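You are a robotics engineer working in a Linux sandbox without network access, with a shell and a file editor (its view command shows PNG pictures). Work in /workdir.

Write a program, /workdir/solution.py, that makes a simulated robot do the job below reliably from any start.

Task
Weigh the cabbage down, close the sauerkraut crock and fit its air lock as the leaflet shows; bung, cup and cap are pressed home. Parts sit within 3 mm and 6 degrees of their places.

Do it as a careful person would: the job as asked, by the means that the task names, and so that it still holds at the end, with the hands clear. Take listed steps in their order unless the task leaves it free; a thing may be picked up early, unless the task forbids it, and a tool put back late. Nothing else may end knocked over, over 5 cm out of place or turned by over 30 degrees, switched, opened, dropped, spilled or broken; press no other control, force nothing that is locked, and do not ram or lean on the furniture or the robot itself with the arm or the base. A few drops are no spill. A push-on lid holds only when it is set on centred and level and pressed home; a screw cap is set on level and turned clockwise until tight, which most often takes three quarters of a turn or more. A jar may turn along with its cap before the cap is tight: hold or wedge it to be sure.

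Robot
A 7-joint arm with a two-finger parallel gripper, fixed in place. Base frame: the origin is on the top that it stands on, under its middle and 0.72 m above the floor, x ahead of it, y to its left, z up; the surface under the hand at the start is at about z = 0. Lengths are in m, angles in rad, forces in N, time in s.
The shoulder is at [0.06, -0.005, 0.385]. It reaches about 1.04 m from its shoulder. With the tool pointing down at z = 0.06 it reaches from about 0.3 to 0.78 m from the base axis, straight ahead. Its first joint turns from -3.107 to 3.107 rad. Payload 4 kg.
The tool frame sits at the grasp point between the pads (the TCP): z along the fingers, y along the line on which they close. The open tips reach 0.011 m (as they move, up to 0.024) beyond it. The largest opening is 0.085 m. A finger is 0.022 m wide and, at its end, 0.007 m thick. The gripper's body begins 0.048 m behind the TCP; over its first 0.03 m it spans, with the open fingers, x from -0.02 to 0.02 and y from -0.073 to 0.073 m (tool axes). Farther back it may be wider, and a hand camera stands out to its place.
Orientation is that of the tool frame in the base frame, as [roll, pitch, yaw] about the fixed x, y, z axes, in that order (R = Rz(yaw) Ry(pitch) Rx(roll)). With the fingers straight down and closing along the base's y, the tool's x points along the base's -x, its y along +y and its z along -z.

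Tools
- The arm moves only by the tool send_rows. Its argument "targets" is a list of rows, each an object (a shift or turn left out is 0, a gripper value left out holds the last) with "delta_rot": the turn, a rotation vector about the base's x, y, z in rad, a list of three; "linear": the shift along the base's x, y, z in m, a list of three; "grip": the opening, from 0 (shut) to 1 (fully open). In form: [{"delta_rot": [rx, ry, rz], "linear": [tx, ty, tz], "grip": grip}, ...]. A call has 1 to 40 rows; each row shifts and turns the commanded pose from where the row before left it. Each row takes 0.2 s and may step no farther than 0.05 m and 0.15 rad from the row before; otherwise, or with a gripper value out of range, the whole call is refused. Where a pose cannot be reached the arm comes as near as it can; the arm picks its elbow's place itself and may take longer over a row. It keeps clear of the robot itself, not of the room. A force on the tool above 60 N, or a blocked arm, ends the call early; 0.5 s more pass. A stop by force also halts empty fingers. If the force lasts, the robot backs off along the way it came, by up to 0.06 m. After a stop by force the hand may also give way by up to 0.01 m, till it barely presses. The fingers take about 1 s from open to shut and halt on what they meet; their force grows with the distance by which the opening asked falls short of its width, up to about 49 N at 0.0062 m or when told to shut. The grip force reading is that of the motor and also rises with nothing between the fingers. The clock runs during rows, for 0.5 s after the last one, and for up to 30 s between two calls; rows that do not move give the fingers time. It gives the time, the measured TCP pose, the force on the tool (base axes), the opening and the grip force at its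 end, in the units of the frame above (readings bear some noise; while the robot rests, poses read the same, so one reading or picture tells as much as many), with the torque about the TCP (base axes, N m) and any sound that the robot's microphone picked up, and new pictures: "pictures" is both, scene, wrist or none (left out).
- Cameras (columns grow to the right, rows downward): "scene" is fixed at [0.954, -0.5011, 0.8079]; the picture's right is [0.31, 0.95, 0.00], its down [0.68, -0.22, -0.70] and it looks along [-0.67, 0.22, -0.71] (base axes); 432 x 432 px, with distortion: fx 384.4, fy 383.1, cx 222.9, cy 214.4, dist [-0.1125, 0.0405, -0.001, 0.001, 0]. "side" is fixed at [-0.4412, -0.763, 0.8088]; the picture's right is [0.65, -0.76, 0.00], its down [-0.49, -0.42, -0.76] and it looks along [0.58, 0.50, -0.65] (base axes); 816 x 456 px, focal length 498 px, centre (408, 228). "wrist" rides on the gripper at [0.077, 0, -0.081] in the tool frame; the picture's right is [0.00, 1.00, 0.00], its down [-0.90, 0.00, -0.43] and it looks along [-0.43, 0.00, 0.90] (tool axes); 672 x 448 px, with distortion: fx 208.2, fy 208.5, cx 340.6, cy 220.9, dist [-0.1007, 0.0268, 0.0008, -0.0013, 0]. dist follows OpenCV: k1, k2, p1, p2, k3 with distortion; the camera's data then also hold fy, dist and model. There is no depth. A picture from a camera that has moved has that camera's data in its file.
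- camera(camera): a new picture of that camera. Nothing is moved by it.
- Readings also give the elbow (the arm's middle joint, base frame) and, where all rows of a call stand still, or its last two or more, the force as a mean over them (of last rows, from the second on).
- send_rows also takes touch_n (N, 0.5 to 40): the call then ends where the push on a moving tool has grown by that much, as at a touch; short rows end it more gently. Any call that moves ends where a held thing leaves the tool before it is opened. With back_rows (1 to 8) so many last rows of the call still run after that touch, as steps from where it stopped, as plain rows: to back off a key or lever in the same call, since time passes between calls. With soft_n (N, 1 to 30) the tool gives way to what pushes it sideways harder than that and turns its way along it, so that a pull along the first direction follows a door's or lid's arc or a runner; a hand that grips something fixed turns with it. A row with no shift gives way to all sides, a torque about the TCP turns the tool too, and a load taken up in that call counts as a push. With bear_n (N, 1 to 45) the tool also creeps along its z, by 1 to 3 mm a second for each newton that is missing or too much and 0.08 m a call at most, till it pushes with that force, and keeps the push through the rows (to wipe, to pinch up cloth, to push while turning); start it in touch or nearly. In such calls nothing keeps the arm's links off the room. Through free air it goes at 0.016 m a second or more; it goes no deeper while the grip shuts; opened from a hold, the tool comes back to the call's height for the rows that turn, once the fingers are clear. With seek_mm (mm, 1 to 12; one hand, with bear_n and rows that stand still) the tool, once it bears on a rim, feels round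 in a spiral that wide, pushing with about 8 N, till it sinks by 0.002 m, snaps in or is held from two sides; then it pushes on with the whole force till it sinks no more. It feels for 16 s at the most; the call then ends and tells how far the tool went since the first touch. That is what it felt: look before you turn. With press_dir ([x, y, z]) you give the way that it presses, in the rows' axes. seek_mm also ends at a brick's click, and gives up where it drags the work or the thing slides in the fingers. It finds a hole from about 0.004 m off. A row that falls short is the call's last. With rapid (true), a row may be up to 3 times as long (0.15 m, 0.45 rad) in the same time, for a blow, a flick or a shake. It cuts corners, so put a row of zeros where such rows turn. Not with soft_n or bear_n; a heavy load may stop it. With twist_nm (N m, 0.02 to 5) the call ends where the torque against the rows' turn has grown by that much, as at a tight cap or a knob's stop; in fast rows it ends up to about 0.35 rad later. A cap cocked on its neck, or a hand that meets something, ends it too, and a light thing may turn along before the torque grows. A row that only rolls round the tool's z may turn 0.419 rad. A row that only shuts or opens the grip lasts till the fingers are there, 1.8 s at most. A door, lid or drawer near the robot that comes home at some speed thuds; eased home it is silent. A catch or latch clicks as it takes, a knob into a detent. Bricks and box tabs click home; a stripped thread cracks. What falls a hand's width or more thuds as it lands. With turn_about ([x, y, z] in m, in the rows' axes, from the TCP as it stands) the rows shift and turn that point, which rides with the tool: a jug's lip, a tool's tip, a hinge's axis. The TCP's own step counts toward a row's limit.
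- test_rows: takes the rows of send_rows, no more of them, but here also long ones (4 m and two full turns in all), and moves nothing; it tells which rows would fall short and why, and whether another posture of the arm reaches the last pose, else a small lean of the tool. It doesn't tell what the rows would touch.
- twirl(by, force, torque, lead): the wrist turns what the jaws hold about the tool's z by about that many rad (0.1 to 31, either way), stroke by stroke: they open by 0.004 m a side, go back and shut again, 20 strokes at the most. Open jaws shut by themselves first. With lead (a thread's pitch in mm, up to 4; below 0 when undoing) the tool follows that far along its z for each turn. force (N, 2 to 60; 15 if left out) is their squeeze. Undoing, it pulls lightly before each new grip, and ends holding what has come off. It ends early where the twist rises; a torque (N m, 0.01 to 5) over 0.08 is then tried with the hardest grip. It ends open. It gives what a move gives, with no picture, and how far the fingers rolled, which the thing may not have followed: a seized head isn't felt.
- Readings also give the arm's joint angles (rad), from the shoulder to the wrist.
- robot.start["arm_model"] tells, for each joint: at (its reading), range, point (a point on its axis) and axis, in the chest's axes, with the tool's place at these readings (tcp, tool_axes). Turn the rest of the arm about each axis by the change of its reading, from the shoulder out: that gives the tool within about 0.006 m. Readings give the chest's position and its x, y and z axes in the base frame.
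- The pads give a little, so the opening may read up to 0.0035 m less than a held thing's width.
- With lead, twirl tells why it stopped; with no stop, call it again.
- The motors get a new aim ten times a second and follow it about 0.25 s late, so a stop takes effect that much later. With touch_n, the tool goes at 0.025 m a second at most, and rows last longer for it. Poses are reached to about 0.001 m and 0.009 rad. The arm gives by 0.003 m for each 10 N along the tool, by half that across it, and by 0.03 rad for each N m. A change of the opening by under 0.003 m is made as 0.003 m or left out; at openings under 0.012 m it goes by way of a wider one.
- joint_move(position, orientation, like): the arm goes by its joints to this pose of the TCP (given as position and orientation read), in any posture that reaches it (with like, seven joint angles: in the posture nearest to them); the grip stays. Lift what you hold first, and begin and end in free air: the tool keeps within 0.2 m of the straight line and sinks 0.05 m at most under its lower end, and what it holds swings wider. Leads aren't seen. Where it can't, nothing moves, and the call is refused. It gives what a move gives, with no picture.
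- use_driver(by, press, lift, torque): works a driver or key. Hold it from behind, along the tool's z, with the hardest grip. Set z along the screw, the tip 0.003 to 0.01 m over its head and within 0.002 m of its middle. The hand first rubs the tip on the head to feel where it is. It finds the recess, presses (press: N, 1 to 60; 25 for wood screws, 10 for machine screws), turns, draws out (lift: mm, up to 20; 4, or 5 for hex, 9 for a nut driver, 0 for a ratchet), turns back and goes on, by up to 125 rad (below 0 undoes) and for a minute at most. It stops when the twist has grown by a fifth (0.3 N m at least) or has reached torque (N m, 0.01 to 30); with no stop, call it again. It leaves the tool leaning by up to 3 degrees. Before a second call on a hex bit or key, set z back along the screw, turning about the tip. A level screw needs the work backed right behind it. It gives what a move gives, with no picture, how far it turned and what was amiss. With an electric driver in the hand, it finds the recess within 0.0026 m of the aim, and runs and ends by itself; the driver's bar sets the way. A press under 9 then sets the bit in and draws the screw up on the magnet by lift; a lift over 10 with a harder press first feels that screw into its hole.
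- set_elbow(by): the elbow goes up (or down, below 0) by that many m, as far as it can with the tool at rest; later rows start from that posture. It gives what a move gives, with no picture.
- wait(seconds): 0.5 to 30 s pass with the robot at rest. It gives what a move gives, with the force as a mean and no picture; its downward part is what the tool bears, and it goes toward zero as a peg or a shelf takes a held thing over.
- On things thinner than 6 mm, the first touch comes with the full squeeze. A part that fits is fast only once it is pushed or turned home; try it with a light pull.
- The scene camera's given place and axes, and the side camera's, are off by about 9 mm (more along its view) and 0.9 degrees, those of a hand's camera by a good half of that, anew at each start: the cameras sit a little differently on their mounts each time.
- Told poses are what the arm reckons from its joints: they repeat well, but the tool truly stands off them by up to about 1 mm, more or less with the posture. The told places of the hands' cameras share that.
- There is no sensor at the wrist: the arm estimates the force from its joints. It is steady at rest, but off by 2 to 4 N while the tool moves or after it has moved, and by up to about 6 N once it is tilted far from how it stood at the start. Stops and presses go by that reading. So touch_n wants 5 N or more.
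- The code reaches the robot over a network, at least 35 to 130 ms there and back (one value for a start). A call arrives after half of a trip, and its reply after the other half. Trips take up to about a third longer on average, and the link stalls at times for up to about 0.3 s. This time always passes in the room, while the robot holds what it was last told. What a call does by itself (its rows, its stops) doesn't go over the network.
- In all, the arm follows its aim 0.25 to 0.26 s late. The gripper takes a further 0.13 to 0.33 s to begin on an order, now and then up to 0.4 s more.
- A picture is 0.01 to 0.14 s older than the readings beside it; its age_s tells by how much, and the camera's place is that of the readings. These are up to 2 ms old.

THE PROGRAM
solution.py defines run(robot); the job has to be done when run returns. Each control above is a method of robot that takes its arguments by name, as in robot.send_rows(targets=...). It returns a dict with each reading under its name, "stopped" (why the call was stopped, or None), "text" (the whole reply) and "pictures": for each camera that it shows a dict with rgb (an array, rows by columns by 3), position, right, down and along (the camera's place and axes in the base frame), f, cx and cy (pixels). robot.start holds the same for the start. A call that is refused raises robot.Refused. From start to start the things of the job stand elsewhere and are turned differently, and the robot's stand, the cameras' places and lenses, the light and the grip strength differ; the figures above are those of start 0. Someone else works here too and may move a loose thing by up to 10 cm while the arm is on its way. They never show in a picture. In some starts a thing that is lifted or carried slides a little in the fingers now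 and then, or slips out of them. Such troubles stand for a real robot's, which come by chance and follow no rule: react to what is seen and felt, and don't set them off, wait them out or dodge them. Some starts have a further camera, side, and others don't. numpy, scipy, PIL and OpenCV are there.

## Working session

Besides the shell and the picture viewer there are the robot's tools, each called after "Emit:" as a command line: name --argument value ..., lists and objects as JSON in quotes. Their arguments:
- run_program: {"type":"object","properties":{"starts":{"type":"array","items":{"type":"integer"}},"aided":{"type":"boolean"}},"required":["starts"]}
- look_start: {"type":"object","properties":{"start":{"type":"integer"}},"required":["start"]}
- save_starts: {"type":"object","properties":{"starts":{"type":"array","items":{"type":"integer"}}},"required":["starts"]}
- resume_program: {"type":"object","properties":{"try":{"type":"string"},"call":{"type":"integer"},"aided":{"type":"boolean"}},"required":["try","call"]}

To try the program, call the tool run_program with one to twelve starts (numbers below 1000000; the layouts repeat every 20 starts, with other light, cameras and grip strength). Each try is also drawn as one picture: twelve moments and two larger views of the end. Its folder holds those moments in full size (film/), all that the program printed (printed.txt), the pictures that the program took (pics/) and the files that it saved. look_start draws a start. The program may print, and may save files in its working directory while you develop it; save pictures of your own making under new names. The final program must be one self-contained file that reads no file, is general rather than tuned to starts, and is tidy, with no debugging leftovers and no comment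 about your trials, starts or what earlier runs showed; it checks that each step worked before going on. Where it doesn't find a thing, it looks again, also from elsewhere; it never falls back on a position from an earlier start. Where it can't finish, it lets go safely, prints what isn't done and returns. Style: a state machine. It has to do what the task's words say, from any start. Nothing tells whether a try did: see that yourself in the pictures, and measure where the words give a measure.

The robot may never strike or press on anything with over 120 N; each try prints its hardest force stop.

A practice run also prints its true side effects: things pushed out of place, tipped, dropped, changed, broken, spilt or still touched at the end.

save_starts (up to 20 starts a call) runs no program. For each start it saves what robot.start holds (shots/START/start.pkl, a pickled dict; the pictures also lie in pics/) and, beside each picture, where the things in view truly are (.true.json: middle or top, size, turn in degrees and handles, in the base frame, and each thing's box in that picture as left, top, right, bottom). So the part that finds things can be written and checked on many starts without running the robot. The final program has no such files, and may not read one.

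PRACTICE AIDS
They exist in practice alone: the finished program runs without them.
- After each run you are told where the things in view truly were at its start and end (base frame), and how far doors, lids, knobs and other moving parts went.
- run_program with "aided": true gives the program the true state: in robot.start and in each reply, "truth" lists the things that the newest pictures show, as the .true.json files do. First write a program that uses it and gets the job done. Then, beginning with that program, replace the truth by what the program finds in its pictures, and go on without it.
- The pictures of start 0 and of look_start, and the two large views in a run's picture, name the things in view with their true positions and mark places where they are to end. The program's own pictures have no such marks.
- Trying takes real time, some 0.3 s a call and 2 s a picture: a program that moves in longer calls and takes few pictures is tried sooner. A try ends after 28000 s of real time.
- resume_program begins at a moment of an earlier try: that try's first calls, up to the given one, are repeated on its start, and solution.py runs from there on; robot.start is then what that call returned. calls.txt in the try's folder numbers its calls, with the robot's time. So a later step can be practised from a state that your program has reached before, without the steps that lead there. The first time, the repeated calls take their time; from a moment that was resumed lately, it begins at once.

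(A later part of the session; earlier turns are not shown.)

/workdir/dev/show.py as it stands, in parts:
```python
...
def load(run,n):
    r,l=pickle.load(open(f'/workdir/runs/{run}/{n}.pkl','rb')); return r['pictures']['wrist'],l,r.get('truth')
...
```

Emit:
run_program --starts '[70008,71109,72210,73312,74413,75514,76615,77716,78800,79904,81002,82117]'

```text
start 70008: the program ran to its end; ended at 658 s after 310 calls; force stops 0; side effects: none; picture: runs/020_start70008/film.png
truly, at the start (base frame, m): sauerkraut crock middle [0.155, -0.213, 0.09], turned 0.0 degrees; pressing disc middle [0.151, -0.397, 0.035], turned 116.0 degrees; half weight middle [0.002, -0.324, 0.031], turned 94.0 degrees; half weight middle [-0.223, -0.407, 0.031], turned 2.0 degrees; rubber gasket middle [0.36, -0.273, 0.017], turned 0.0 degrees; crock lid middle [-0.192, -0.259, 0.036], turned 0.0 degrees; air lock bell middle [0.568, -0.282, 0.03], turned -34.0 degrees; rubber bung middle [0.381, -0.419, 0.025], turned -146.0 degrees; air lock cup middle [0.66, -0.363, 0.018], turned -2.0 degrees; air lock cap middle [0.347, -0.147, 0.022], turned 175.0 degrees; crock leaflet middle [0.422, 0.043, 0.133], turned -16.0 degrees
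truly, at the end (base frame, m): sauerkraut crock middle [0.155, -0.213, 0.09], turned 0.0 degrees; pressing disc middle [0.155, -0.212, 0.133], turned 131.0 degrees; half weight middle [0.155, -0.183, 0.137], turned 0.0 degrees; half weight middle [0.155, -0.241, 0.137], turned 180.0 degrees; rubber gasket middle [0.155, -0.213, 0.167], turned -16.0 degrees; crock lid middle [0.154, -0.213, 0.187], turned 79.0 degrees; air lock bell middle [0.155, -0.213, 0.252], turned -65.0 degrees; rubber bung middle [0.154, -0.213, 0.21], turned -150.0 degrees; air lock cup middle [0.154, -0.213, 0.235], turned -179.0 degrees; air lock cap middle [0.154, -0.213, 0.266], turned 148.0 degrees; crock board middle [0.155, -0.288, 0.017], turned 0.0 degrees; crock leaflet middle [0.422, 0.043, 0.133], turned -16.0 degrees
truly, parts that move: microwave power dial turns from 0 (shut) to 180 (open) degrees: 180 at the start, 180 to 180 on the way, 180 at the end; microwave timer dial turns from 0 (shut) to 300 (open) degrees: 0 at the start, 0 to 0 on the way, 0 at the end; radio volume knob turns from 0 (shut) to 270 (open) degrees: 0 at the start, 0 to 0 on the way, 0 at the end; radio tuning knob turns from 0 (shut) to 270 (open) degrees: 0 at the start, 0 to 0 on the way, 0 at the end
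The crock is closed and its air lock is fitted.

start 71109: the program ran to its end; ended at 586 s after 284 calls; force stops 0; side effects: none; picture: runs/020_start71109/film.png
truly, at the start (base frame, m): sauerkraut crock middle [0.141, -0.221, 0.09], turned 0.0 degrees; pressing disc middle [-0.044, -0.277, 0.035], turned 0.0 degrees; half weight middle [0.171, -0.356, 0.031], turned -175.0 degrees; half weight middle [-0.11, -0.416, 0.031], turned 132.0 degrees; rubber gasket middle [0.363, -0.243, 0.017], turned -94.0 degrees; crock lid middle [-0.206, -0.268, 0.036], turned 0.0 degrees; air lock bell middle [0.569, -0.281, 0.03], turned -54.0 degrees; rubber bung middle [0.348, -0.389, 0.025], turned -146.0 degrees; air lock cup middle [0.422, -0.446, 0.03], turned -104.0 degrees; air lock cap middle [0.253, -0.431, 0.022], turned -3.0 degrees; crock leaflet middle [0.404, 0.043, 0.133], turned 7.0 degrees
truly, at the end (base frame, m): sauerkraut crock middle [0.141, -0.221, 0.09], turned 0.0 degrees; pressing disc middle [0.141, -0.221, 0.133], turned 31.0 degrees; half weight middle [0.142, -0.25, 0.137], turned -180.0 degrees; half weight middle [0.142, -0.192, 0.137], turned 1.0 degrees; rubber gasket middle [0.141, -0.22, 0.167], turned -153.0 degrees; crock lid middle [0.142, -0.22, 0.187], turned 61.0 degrees; air lock bell middle [0.141, -0.22, 0.252], turned -99.0 degrees; rubber bung middle [0.142, -0.22, 0.21], turned -160.0 degrees; air lock cup middle [0.142, -0.22, 0.235], turned 120.0 degrees; air lock cap middle [0.142, -0.22, 0.266], turned -17.0 degrees; crock board middle [0.142, -0.296, 0.017], turned 0.0 degrees; crock leaflet middle [0.404, 0.043, 0.133], turned 7.0 degrees
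truly, parts that move: microwave timer dial turns from 0 (shut) to 300 (open) degrees: 0 at the start, 0 to 0 on the way, 0 at the end; microwave power dial turns from 0 (shut) to 180 (open) degrees: 180 at the start, 180 to 180 on the way, 180 at the end
The crock is closed and its air lock is fitted.

start 72210: the program ran to its end; ended at 620 s after 309 calls; force stops 0; side effects: none; picture: runs/020_start72210/film.png
truly, at the start (base frame, m): sauerkraut crock middle [0.147, -0.222, 0.09], turned 0.0 degrees; pressing disc middle [0.038, -0.434, 0.035], turned 75.0 degrees; half weight middle [0.175, -0.401, 0.031], turned 97.0 degrees; half weight middle [-0.19, -0.454, 0.031], turned 167.0 degrees; rubber gasket middle [0.352, -0.283, 0.017], turned 0.0 degrees; crock lid middle [-0.2, -0.265, 0.036], turned 0.0 degrees; air lock bell middle [0.407, -0.459, 0.03], turned 166.0 degrees; rubber bung middle [0.322, -0.149, 0.025], turned 112.0 degrees; air lock cup middle [0.451, -0.402, 0.03], turned -145.0 degrees; air lock cap middle [0.542, -0.339, 0.022], turned 1.0 degrees; crock board middle [0.146, -0.297, 0.017], turned 0.0 degrees
truly, at the end (base frame, m): sauerkraut crock middle [0.147, -0.222, 0.09], turned 0.0 degrees; pressing disc middle [0.147, -0.222, 0.133], turned 90.0 degrees; half weight middle [0.148, -0.194, 0.137], turned 0.0 degrees; half weight middle [0.147, -0.252, 0.137], turned 179.0 degrees; rubber gasket middle [0.147, -0.222, 0.167], turned -45.0 degrees; crock lid middle [0.148, -0.223, 0.187], turned 59.0 degrees; air lock bell middle [0.148, -0.223, 0.252], turned 151.0 degrees; rubber bung middle [0.148, -0.223, 0.21], turned 67.0 degrees; air lock cup middle [0.148, -0.223, 0.235], turned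 119.0 degrees; air lock cap middle [0.148, -0.223, 0.266], turned -45.0 degrees; crock board middle [0.146, -0.297, 0.017], turned 0.0 degrees
truly, parts that move: microwave power dial turns from 0 (shut) to 180 (open) degrees: 180 at the start, 180 to 180 on the way, 180 at the end; microwave timer dial turns from 0 (shut) to 300 (open) degrees: 0 at the start, 0 to 0 on the way, 0 at the end; radio volume knob turns from 0 (shut) to 270 (open) degrees: 0 at the start, 0 to 0 on the way, 0 at the end; radio tuning knob turns from 0 (shut) to 270 (open) degrees: 0 at the start, 0 to 0 on the way, 0 at the end
The crock is closed and its air lock is fitted.

start 73312: the program ran to its end; ended at 647 s after 317 calls; force stops 0; side effects: none; picture: runs/020_start73312/film.png
truly, at the start (base frame, m): sauerkraut crock middle [0.167, -0.22, 0.09], turned -1.0 degrees; pressing disc middle [-0.019, -0.271, 0.035], turned -1.0 degrees; half weight middle [-0.001, -0.452, 0.031], turned 124.0 degrees; half weight middle [-0.238, -0.412, 0.031], turned 153.0 degrees; rubber gasket middle [0.371, -0.283, 0.017], turned -1.0 degrees; crock lid middle [-0.18, -0.259, 0.036], turned -1.0 degrees; air lock bell middle [0.572, -0.432, 0.03], turned 16.0 degrees; rubber bung middle [0.155, -0.385, 0.025], turned 17.0 degrees; air lock cup middle [0.363, -0.179, 0.03], turned 103.0 degrees; air lock cap middle [0.559, -0.309, 0.022], turned 69.0 degrees; crock board middle [0.166, -0.295, 0.017], turned -1.0 degrees
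truly, at the end (base frame, m): sauerkraut crock middle [0.167, -0.22, 0.09], turned -1.0 degrees; pressing disc middle [0.167, -0.22, 0.133], turned 44.0 degrees; half weight middle [0.167, -0.191, 0.137], turned -1.0 degrees; half weight middle [0.167, -0.249, 0.137], turned 179.0 degrees; rubber gasket middle [0.167, -0.219, 0.167], turned -45.0 degrees; crock lid middle [0.168, -0.219, 0.187], turned 73.0 degrees; air lock bell middle [0.169, -0.22, 0.252], turned -1.0 degrees; rubber bung middle [0.168, -0.219, 0.21], turned 31.0 degrees; air lock cup middle [0.168, -0.219, 0.235], turned -67.0 degrees; air lock cap middle [0.168, -0.219, 0.266], turned 41.0 degrees; crock leaflet middle [0.426, 0.0, 0.133], turned -1.0 degrees; crock board middle [0.166, -0.295, 0.017], turned -1.0 degrees
truly, parts that move: microwave power dial turns from 0 (shut) to 180 (open) degrees: 180 at the start, 180 to 180 on the way, 180 at the end; microwave timer dial turns from 0 (shut) to 300 (open) degrees: 0 at the start, 0 to 0 on the way, 0 at the end; radio volume knob turns from 0 (shut) to 270 (open) degrees: 0 at the start, 0 to 0 on the way, 0 at the end; radio tuning knob turns from 0 (shut) to 270 (open) degrees: 0 at the start, 0 to 0 on the way, 0 at the end
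carry: the gasket slipped out of the fingers
The crock is closed and its air lock is fitted.

start 74413: the program ran to its end; ended at 627 s after 309 calls; force stops 0; side effects: none; picture: runs/020_start74413/film.png
truly, at the start (base frame, m): sauerkraut crock middle [0.137, -0.226, 0.09], turned 1.0 degrees; pressing disc middle [0.157, -0.419, 0.035], turned -107.0 degrees; half weight middle [0.005, -0.452, 0.031], turned 139.0 degrees; half weight middle [-0.148, -0.434, 0.031], turned 27.0 degrees; rubber gasket middle [0.353, -0.255, 0.017], turned -20.0 degrees; crock lid middle [-0.21, -0.276, 0.036], turned 1.0 degrees; air lock bell middle [0.533, -0.441, 0.03], turned 27.0 degrees; rubber bung middle [-0.029, -0.301, 0.025], turned 159.0 degrees; air lock cup middle [0.366, -0.445, 0.03], turned -56.0 degrees; air lock cap middle [0.56, -0.269, 0.022], turned -64.0 degrees; crock leaflet middle [0.48, 0.073, 0.133], turned -13.0 degrees
truly, at the end (base frame, m): sauerkraut crock middle [0.137, -0.226, 0.09], turned 1.0 degrees; pressing disc middle [0.137, -0.226, 0.133], turned -108.0 degrees; half weight middle [0.138, -0.255, 0.137], turned -179.0 degrees; half weight middle [0.136, -0.197, 0.137], turned 0.0 degrees; rubber gasket middle [0.136, -0.226, 0.167], turned -77.0 degrees; crock lid middle [0.136, -0.227, 0.187], turned 62.0 degrees; air lock bell middle [0.136, -0.227, 0.252], turned -1.0 degrees; rubber bung middle [0.136, -0.227, 0.21], turned -171.0 degrees; air lock cup middle [0.136, -0.227, 0.235], turned 119.0 degrees; air lock cap middle [0.136, -0.227, 0.266], turned -109.0 degrees; crock board middle [0.138, -0.301, 0.017], turned 1.0 degrees
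truly, parts that move: microwave power dial turns from 0 (shut) to 180 (open) degrees: 180 at the start, 180 to 180 on the way, 180 at the end; microwave timer dial turns from 0 (shut) to 300 (open) degrees: 0 at the start, 0 to 0 on the way, 0 at the end
The crock is closed and its air lock is fitted.

start 75514: the program ran to its end; ended at 627 s after 298 calls; force stops 0; side effects: none; picture: runs/020_start75514/film.png
truly, at the start (base frame, m): sauerkraut crock middle [0.175, -0.226, 0.09], turned 1.0 degrees; pressing disc middle [-0.009, -0.285, 0.035], turned 1.0 degrees; half weight middle [0.044, -0.444, 0.031], turned 117.0 degrees; half weight middle [-0.19, -0.43, 0.031], turned 41.0 degrees; rubber gasket middle [0.363, -0.205, 0.017], turned -174.0 degrees; crock lid middle [-0.171, -0.278, 0.036], turned 1.0 degrees; air lock bell middle [0.137, -0.421, 0.03], turned -5.0 degrees; rubber bung middle [0.357, -0.444, 0.025], turned 134.0 degrees; air lock cup middle [0.239, -0.417, 0.03], turned 95.0 degrees; air lock cap middle [0.481, -0.356, 0.022], turned -20.0 degrees; crock leaflet middle [0.408, 0.022, 0.133], turned 6.0 degrees
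truly, at the end (base frame, m): sauerkraut crock middle [0.175, -0.226, 0.09], turned 1.0 degrees; pressing disc middle [0.176, -0.225, 0.133], turned 47.0 degrees; half weight middle [0.175, -0.255, 0.137], turned -179.0 degrees; half weight middle [0.174, -0.196, 0.137], turned 1.0 degrees; rubber gasket middle [0.175, -0.225, 0.167], turned 121.0 degrees; crock lid middle [0.176, -0.226, 0.187], turned 92.0 degrees; air lock bell middle [0.175, -0.227, 0.252], turned 12.0 degrees; rubber bung middle [0.176, -0.226, 0.21], turned 152.0 degrees; air lock cup middle [0.176, -0.226, 0.235], turned -74.0 degrees; air lock cap middle [0.176, -0.226, 0.266], turned -34.0 degrees; crock board middle [0.177, -0.301, 0.017], turned 1.0 degrees; crock leaflet middle [0.408, 0.022, 0.133], turned 6.0 degrees
truly, parts that move: microwave power dial turns from 0 (shut) to 180 (open) degrees: 180 at the start, 180 to 180 on the way, 180 at the end; microwave timer dial turns from 0 (shut) to 300 (open) degrees: 0 at the start, 0 to 0 on the way, 0 at the end; radio volume knob turns from 0 (shut) to 270 (open) degrees: 0 at the start, 0 to 0 on the way, 0 at the end
The crock is closed and its air lock is fitted.

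start 76615: the program ran to its end; ended at 671 s after 333 calls; force stops 0; side effects: none; picture: runs/020_start76615/film.png
truly, at the start (base frame, m): sauerkraut crock middle [0.141, -0.232, 0.09], turned 1.0 degrees; pressing disc middle [-0.043, -0.29, 0.035], turned 1.0 degrees; half weight middle [0.039, -0.44, 0.031], turned 151.0 degrees; half weight middle [-0.152, -0.45, 0.031], turned -7.0 degrees; rubber gasket middle [0.331, -0.172, 0.017], turned -93.0 degrees; crock lid middle [-0.205, -0.283, 0.036], turned 1.0 degrees; air lock bell middle [0.444, -0.275, 0.03], turned 12.0 degrees; rubber bung middle [0.553, -0.282, 0.025], turned -93.0 degrees; air lock cup middle [0.203, -0.415, 0.03], turned 116.0 degrees; air lock cap middle [0.142, -0.397, 0.022], turned 92.0 degrees; crock board middle [0.142, -0.307, 0.017], turned 1.0 degrees
truly, at the end (base frame, m): sauerkraut crock middle [0.141, -0.232, 0.09], turned 1.0 degrees; pressing disc middle [0.141, -0.233, 0.133], turned 43.0 degrees; half weight middle [0.141, -0.203, 0.137], turned 1.0 degrees; half weight middle [0.142, -0.261, 0.137], turned -179.0 degrees; rubber gasket middle [0.141, -0.232, 0.167], turned -48.0 degrees; crock lid middle [0.141, -0.233, 0.187], turned 61.0 degrees; air lock bell middle [0.141, -0.233, 0.252], turned -33.0 degrees; rubber bung middle [0.141, -0.233, 0.21], turned -141.0 degrees; air lock cup middle [0.141, -0.233, 0.235], turned 120.0 degrees; air lock cap middle [0.141, -0.233, 0.266], turned 138.0 degrees; crock board middle [0.142, -0.307, 0.017], turned 1.0 degrees
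truly, parts that move: microwave timer dial turns from 0 (shut) to 300 (open) degrees: 0 at the start, 0 to 0 on the way, 0 at the end; microwave power dial turns from 0 (shut) to 180 (open) degrees: 180 at the start, 180 to 180 on the way, 180 at the end
carry: the pressing disc slipped out of the fingers
carry: the pressing disc slipped out of the fingers
The crock is closed and its air lock is fitted.

start 77716: the program ran to its end; ended at 601 s after 292 calls; force stops 0; side effects: none; picture: runs/020_start77716/film.png
truly, at the start (base frame, m): sauerkraut crock middle [0.141, -0.218, 0.09], turned -1.0 degrees; pressing disc middle [-0.045, -0.269, 0.035], turned -1.0 degrees; half weight middle [0.024, -0.413, 0.031], turned 42.0 degrees; half weight middle [-0.232, -0.41, 0.031], turned -15.0 degrees; rubber gasket middle [0.361, -0.245, 0.017], turned -149.0 degrees; crock lid middle [-0.207, -0.255, 0.036], turned -1.0 degrees; air lock bell middle [0.403, -0.385, 0.03], turned -105.0 degrees; rubber bung middle [0.236, -0.415, 0.025], turned 3.0 degrees; air lock cup middle [0.436, -0.458, 0.03], turned 98.0 degrees; air lock cap middle [0.562, -0.378, 0.022], turned -42.0 degrees; crock board middle [0.139, -0.293, 0.017], turned -1.0 degrees
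truly, at the end (base frame, m): sauerkraut crock middle [0.141, -0.218, 0.09], turned -1.0 degrees; pressing disc middle [0.141, -0.217, 0.133], turned 28.0 degrees; half weight middle [0.142, -0.188, 0.137], turned -1.0 degrees; half weight middle [0.14, -0.245, 0.137], turned 179.0 degrees; rubber gasket middle [0.142, -0.218, 0.167], turned -150.0 degrees; crock lid middle [0.142, -0.218, 0.187], turned 58.0 degrees; air lock bell middle [0.143, -0.218, 0.252], turned -134.0 degrees; rubber bung middle [0.142, -0.218, 0.21], turned -9.0 degrees; air lock cup middle [0.142, -0.218, 0.235], turned 118.0 degrees; air lock cap middle [0.142, -0.218, 0.266], turned -87.0 degrees; crock board middle [0.139, -0.293, 0.017], turned -1.0 degrees
truly, parts that move: microwave power dial turns from 0 (shut) to 180 (open) degrees: 180 at the start, 180 to 180 on the way, 180 at the end; microwave timer dial turns from 0 (shut) to 300 (open) degrees: 0 at the start, 0 to 0 on the way, 0 at the end; radio volume knob turns from 0 (shut) to 270 (open) degrees: 0 at the start, 0 to 0 on the way, 0 at the end; radio tuning knob turns from 0 (shut) to 270 (open) degrees: 0 at the start, 0 to 0 on the way, 0 at the end
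The crock is closed and its air lock is fitted.

start 78800: the program ran to its end; ended at 636 s after 313 calls; force stops 0; side effects: none; picture: runs/020_start78800/film.png
truly, at the start (base frame, m): sauerkraut crock middle [0.142, -0.225, 0.09], turned 1.0 degrees; pressing disc middle [-0.043, -0.282, 0.035], turned 1.0 degrees; half weight middle [0.105, -0.375, 0.031], turned -39.0 degrees; half weight middle [-0.08, -0.449, 0.031], turned 140.0 degrees; rubber gasket middle [0.368, -0.213, 0.017], turned 17.0 degrees; crock lid middle [-0.205, -0.274, 0.036], turned 1.0 degrees; air lock bell middle [0.202, -0.361, 0.03], turned -166.0 degrees; rubber bung middle [0.569, -0.357, 0.025], turned -125.0 degrees; air lock cup middle [0.644, -0.23, 0.018], turned -152.0 degrees; air lock cap middle [0.367, -0.422, 0.022], turned -177.0 degrees; crock leaflet middle [0.479, 0.031, 0.133], turned -3.0 degrees
truly, at the end (base frame, m): sauerkraut crock middle [0.142, -0.225, 0.09], turned 1.0 degrees; pressing disc middle [0.141, -0.225, 0.133], turned 31.0 degrees; half weight middle [0.141, -0.197, 0.137], turned 1.0 degrees; half weight middle [0.142, -0.255, 0.137], turned -180.0 degrees; rubber gasket middle [0.142, -0.225, 0.167], turned 19.0 degrees; crock lid middle [0.141, -0.225, 0.187], turned -30.0 degrees; air lock bell middle [0.141, -0.226, 0.252], turned -165.0 degrees; rubber bung middle [0.141, -0.225, 0.21], turned -171.0 degrees; air lock cup middle [0.141, -0.225, 0.235], turned -95.0 degrees; air lock cap middle [0.141, -0.225, 0.266], turned 169.0 degrees; crock board middle [0.143, -0.3, 0.017], turned 1.0 degrees; crock leaflet middle [0.479, 0.031, 0.133], turned -3.0 degrees
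truly, parts that move: microwave timer dial turns from 0 (shut) to 300 (open) degrees: 0 at the start, 0 to 0 on the way, 0 at the end; microwave power dial turns from 0 (shut) to 180 (open) degrees: 180 at the start, 180 to 180 on the way, 180 at the end; radio volume knob turns from 0 (shut) to 270 (open) degrees: 0 at the start, 0 to 0 on the way, 0 at the end; radio tuning knob turns from 0 (shut) to 270 (open) degrees: 0 at the start, 0 to 0 on the way, 0 at the end
carry: the lid slipped out of the fingers
The crock is closed and its air lock is fitted.

start 79904: the program ran to its end; ended at 615 s after 303 calls; force stops 0; side effects: none; picture: runs/020_start79904/film.png
truly, at the start (base frame, m): sauerkraut crock middle [0.165, -0.22, 0.09], turned -1.0 degrees; pressing disc middle [0.013, -0.404, 0.035], turned 50.0 degrees; half weight middle [0.205, -0.388, 0.031], turned 90.0 degrees; half weight middle [-0.165, -0.398, 0.031], turned -162.0 degrees; rubber gasket middle [0.348, -0.237, 0.017], turned -2.0 degrees; crock lid middle [-0.182, -0.26, 0.036], turned -1.0 degrees; air lock bell middle [0.328, -0.431, 0.03], turned 59.0 degrees; rubber bung middle [0.126, -0.456, 0.025], turned 91.0 degrees; air lock cup middle [0.651, -0.261, 0.018], turned 6.0 degrees; air lock cap middle [0.602, -0.367, 0.019], turned 169.0 degrees; crock leaflet middle [0.464, 0.073, 0.133], turned -8.0 degrees
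truly, at the end (base frame, m): sauerkraut crock middle [0.166, -0.221, 0.09], turned -1.0 degrees; pressing disc middle [0.165, -0.22, 0.133], turned 80.0 degrees; half weight middle [0.165, -0.191, 0.137], turned -1.0 degrees; half weight middle [0.165, -0.249, 0.137], turned 179.0 degrees; rubber gasket middle [0.165, -0.221, 0.167], turned -64.0 degrees; crock lid middle [0.165, -0.22, 0.187], turned 73.0 degrees; air lock bell middle [0.166, -0.22, 0.252], turned 59.0 degrees; rubber bung middle [0.165, -0.22, 0.21], turned 97.0 degrees; air lock cup middle [0.165, -0.22, 0.235], turned 49.0 degrees; air lock cap middle [0.165, -0.22, 0.266], turned -160.0 degrees; crock board middle [0.164, -0.295, 0.017], turned -1.0 degrees
truly, parts that move: microwave power dial turns from 0 (shut) to 180 (open) degrees: 180 at the start, 180 to 180 on the way, 180 at the end; microwave timer dial turns from 0 (shut) to 300 (open) degrees: 0 at the start, 0 to 0 on the way, 0 at the end; radio volume knob turns from 0 (shut) to 270 (open) degrees: 0 at the start, 0 to 0 on the way, 0 at the end; radio tuning knob turns from 0 (shut) to 270 (open) degrees: 0 at the start, 0 to 0 on the way, 0 at the end
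The crock is closed and its air lock is fitted.

start 81002: the program ran to its end; ended at 743 s after 366 calls; force stops 0; side effects: none; picture: runs/020_start81002/film.png
truly, at the start (base frame, m): sauerkraut crock middle [0.149, -0.236, 0.09], turned 1.0 degrees; pressing disc middle [0.18, -0.43, 0.035], turned 144.0 degrees; half weight middle [0.009, -0.454, 0.031], turned 97.0 degrees; half weight middle [-0.206, -0.414, 0.031], turned 163.0 degrees; rubber gasket middle [0.355, -0.293, 0.017], turned 1.0 degrees; crock lid middle [-0.197, -0.285, 0.036], turned 1.0 degrees; air lock bell middle [0.603, -0.362, 0.012], turned 92.0 degrees; rubber bung middle [0.391, -0.424, 0.025], turned 6.0 degrees; air lock cup middle [0.312, -0.16, 0.03], turned 16.0 degrees; air lock cap middle [0.513, -0.409, 0.022], turned 147.0 degrees; crock leaflet middle [0.477, 0.06, 0.133], turned 4.0 degrees
truly, at the end (base frame, m): sauerkraut crock middle [0.149, -0.236, 0.09], turned 1.0 degrees; pressing disc middle [0.149, -0.237, 0.133], turned 145.0 degrees; half weight middle [0.149, -0.208, 0.137], turned 1.0 degrees; half weight middle [0.15, -0.265, 0.137], turned -179.0 degrees; rubber gasket middle [0.149, -0.235, 0.167], turned -42.0 degrees; crock lid middle [0.15, -0.236, 0.187], turned 62.0 degrees; air lock bell middle [0.149, -0.236, 0.252], turned -155.0 degrees; rubber bung middle [0.15, -0.236, 0.21], turned -22.0 degrees; air lock cup middle [0.15, -0.236, 0.235], turned 122.0 degrees; air lock cap middle [0.15, -0.236, 0.266], turned 118.0 degrees; crock board middle [0.15, -0.311, 0.017], turned 1.0 degrees
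truly, parts that move: microwave power dial turns from 0 (shut) to 180 (open) degrees: 180 at the start, 180 to 180 on the way, 180 at the end; microwave timer dial turns from 0 (shut) to 300 (open) degrees: 0 at the start, 0 to 0 on the way, 0 at the end; radio volume knob turns from 0 (shut) to 270 (open) degrees: 0 at the start, 0 to 0 on the way, 0 at the end
grasp: the half weight is no longer between the fingers
The crock is closed and its air lock is fitted.

start 82117: the program ran to its end; ended at 873 s after 427 calls; force stops 0; side effects: none; picture: runs/020_start82117/film.png
truly, at the start (base frame, m): sauerkraut crock middle [0.163, -0.224, 0.09], turned -2.0 degrees; pressing disc middle [-0.023, -0.275, 0.035], turned -2.0 degrees; half weight middle [-0.001, -0.439, 0.031], turned 174.0 degrees; half weight middle [-0.113, -0.421, 0.031], turned -105.0 degrees; rubber gasket middle [0.414, -0.306, 0.017], turned 95.0 degrees; crock lid middle [-0.185, -0.26, 0.036], turned -2.0 degrees; air lock bell middle [0.252, -0.395, 0.03], turned -34.0 degrees; rubber bung middle [0.637, -0.383, 0.013], turned 112.0 degrees; air lock cup middle [0.382, -0.426, 0.03], turned 75.0 degrees; air lock cap middle [0.564, -0.317, 0.022], turned 178.0 degrees; crock board middle [0.161, -0.299, 0.017], turned -2.0 degrees
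truly, at the end (base frame, m): sauerkraut crock middle [0.163, -0.225, 0.09], turned -2.0 degrees; pressing disc middle [0.163, -0.225, 0.133], turned 42.0 degrees; half weight middle [0.162, -0.254, 0.137], turned 178.0 degrees; half weight middle [0.164, -0.197, 0.137], turned -1.0 degrees; rubber gasket middle [0.163, -0.224, 0.167], turned 77.0 degrees; crock lid middle [0.163, -0.225, 0.187], turned 72.0 degrees; air lock bell middle [0.163, -0.224, 0.252], turned -34.0 degrees; rubber bung middle [0.163, -0.225, 0.21], turned -130.0 degrees; air lock cup middle [0.163, -0.225, 0.235], turned -76.0 degrees; air lock cap middle [0.163, -0.225, 0.266], turned 149.0 degrees; crock board middle [0.161, -0.299, 0.017], turned -2.0 degrees; crock leaflet middle [0.442, 0.049, 0.133], turned -15.0 degrees
truly, parts that move: microwave power dial turns from 0 (shut) to 180 (open) degrees: 180 at the start, 180 to 180 on the way, 180 at the end; microwave timer dial turns from 0 (shut) to 300 (open) degrees: 0 at the start, 0 to 0 on the way, 0 at the end; radio volume knob turns from 0 (shut) to 270 (open) degrees: 0 at the start, 0 to 0 on the way, 0 at the end; radio tuning knob turns from 0 (shut) to 270 (open) degrees: 0 at the start, 0 to 0 on the way, 0 at the end
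The crock is closed and its air lock is fitted.
```

View /workdir/runs/020_start82117/film.png

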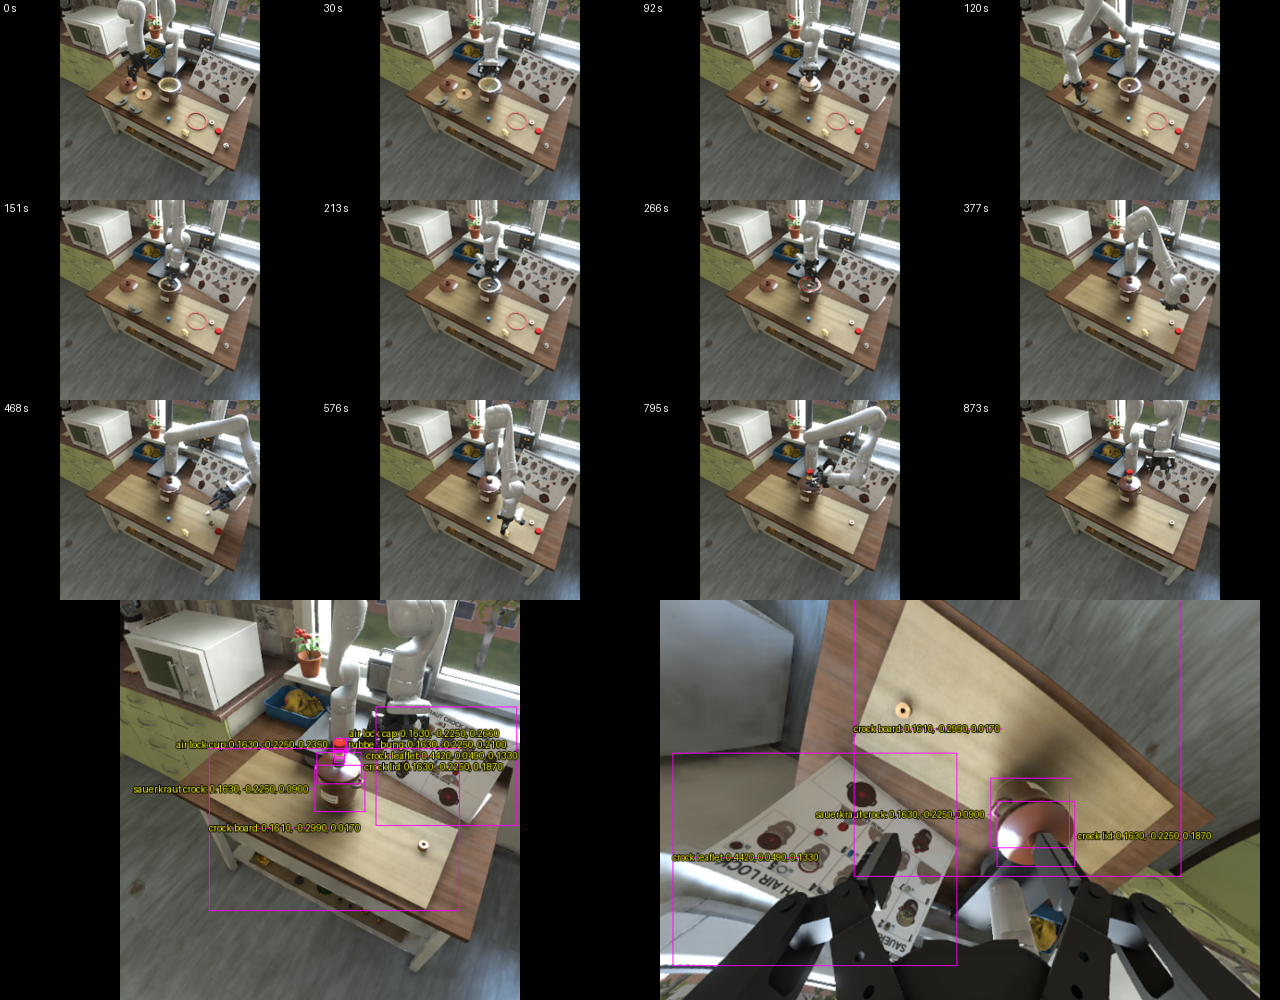

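```bash
cd /workdir && head -3 runs/020_start82117/calls.txt | cut -c1-200; python3 - <<'E'
import json,glob,numpy as np
for nm,lo,hi in (('020_start82117',150,430),('020_start76615',10,90)):
    out=[]
    for f in sorted(glob.glob(f'/workdir/runs/{nm}/pics/*_wrist.json')):
        n=int(f.split('/')[-1].split('_')[0]); j=json.load(open(f))
        if lo<=n<=hi: out.append(f"{n}:{(np.array(j['position'])*100).round().astype(int).tolist()}".replace(' ',''))
    print(nm,' '.join(out))
E
md5sum solution.py runs/020_start82117/solution.py
```

```text
1 4.0 s send_rows
2 5.0 s send_rows
3 8.2 s send_rows
020_start82117 150:[-20,-34,19] 152:[-24,-21,19] 159:[-25,-32,13] 164:[20,-30,31] 180:[24,-23,33] 185:[12,-29,33] 187:[59,-45,16] 189:[71,-39,16] 196:[70,-28,4] 205:[46,-25,24] 215:[50,-15,16] 217:[50,-29,16] 227:[46,-27,14] 231:[40,-28,17] 243:[42,-29,16] 245:[54,-22,16] 252:[48,-19,15] 258:[21,-31,33] 286:[12,-29,34] 288:[24,-23,34] 310:[12,-29,34] 312:[24,-23,34] 314:[46,-42,17] 317:[35,-50,17] 323:[47,-45,11] 331:[24,-21,39] 359:[24,-23,39] 361:[12,-29,39] 363:[21,-46,17] 365:[33,-40,17] 373:[30,-47,13] 377:[21,-30,40] 388:[24,-23,40] 390:[12,-29,40] 393:[52,-38,16] 395:[64,-32,16] 403:[64,-36,11] 407:[21,-30,39] 427:[24,-23,40] 429:[12,-29,40]
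020_start76615 10:[-13,-39,42] 13:[6,-22,32] 16:[17,-30,32] 19:[19,-17,32] 22:[3,-32,18] 25:[-10,-34,18] 33:[-7,-38,13] 40:[-3,-37,18] 43:[-12,-26,18] 51:[-2,-38,13] 60:[-4,-38,18] 63:[7,-26,20] 69:[1,-35,18] 71:[-12,-30,18] 80:[-2,-38,13] 85:[22,-28,30]
f865a038f3ef687893af487f3d257392  solution.py
f865a038f3ef687893af487f3d257392  runs/020_start82117/solution.py
```

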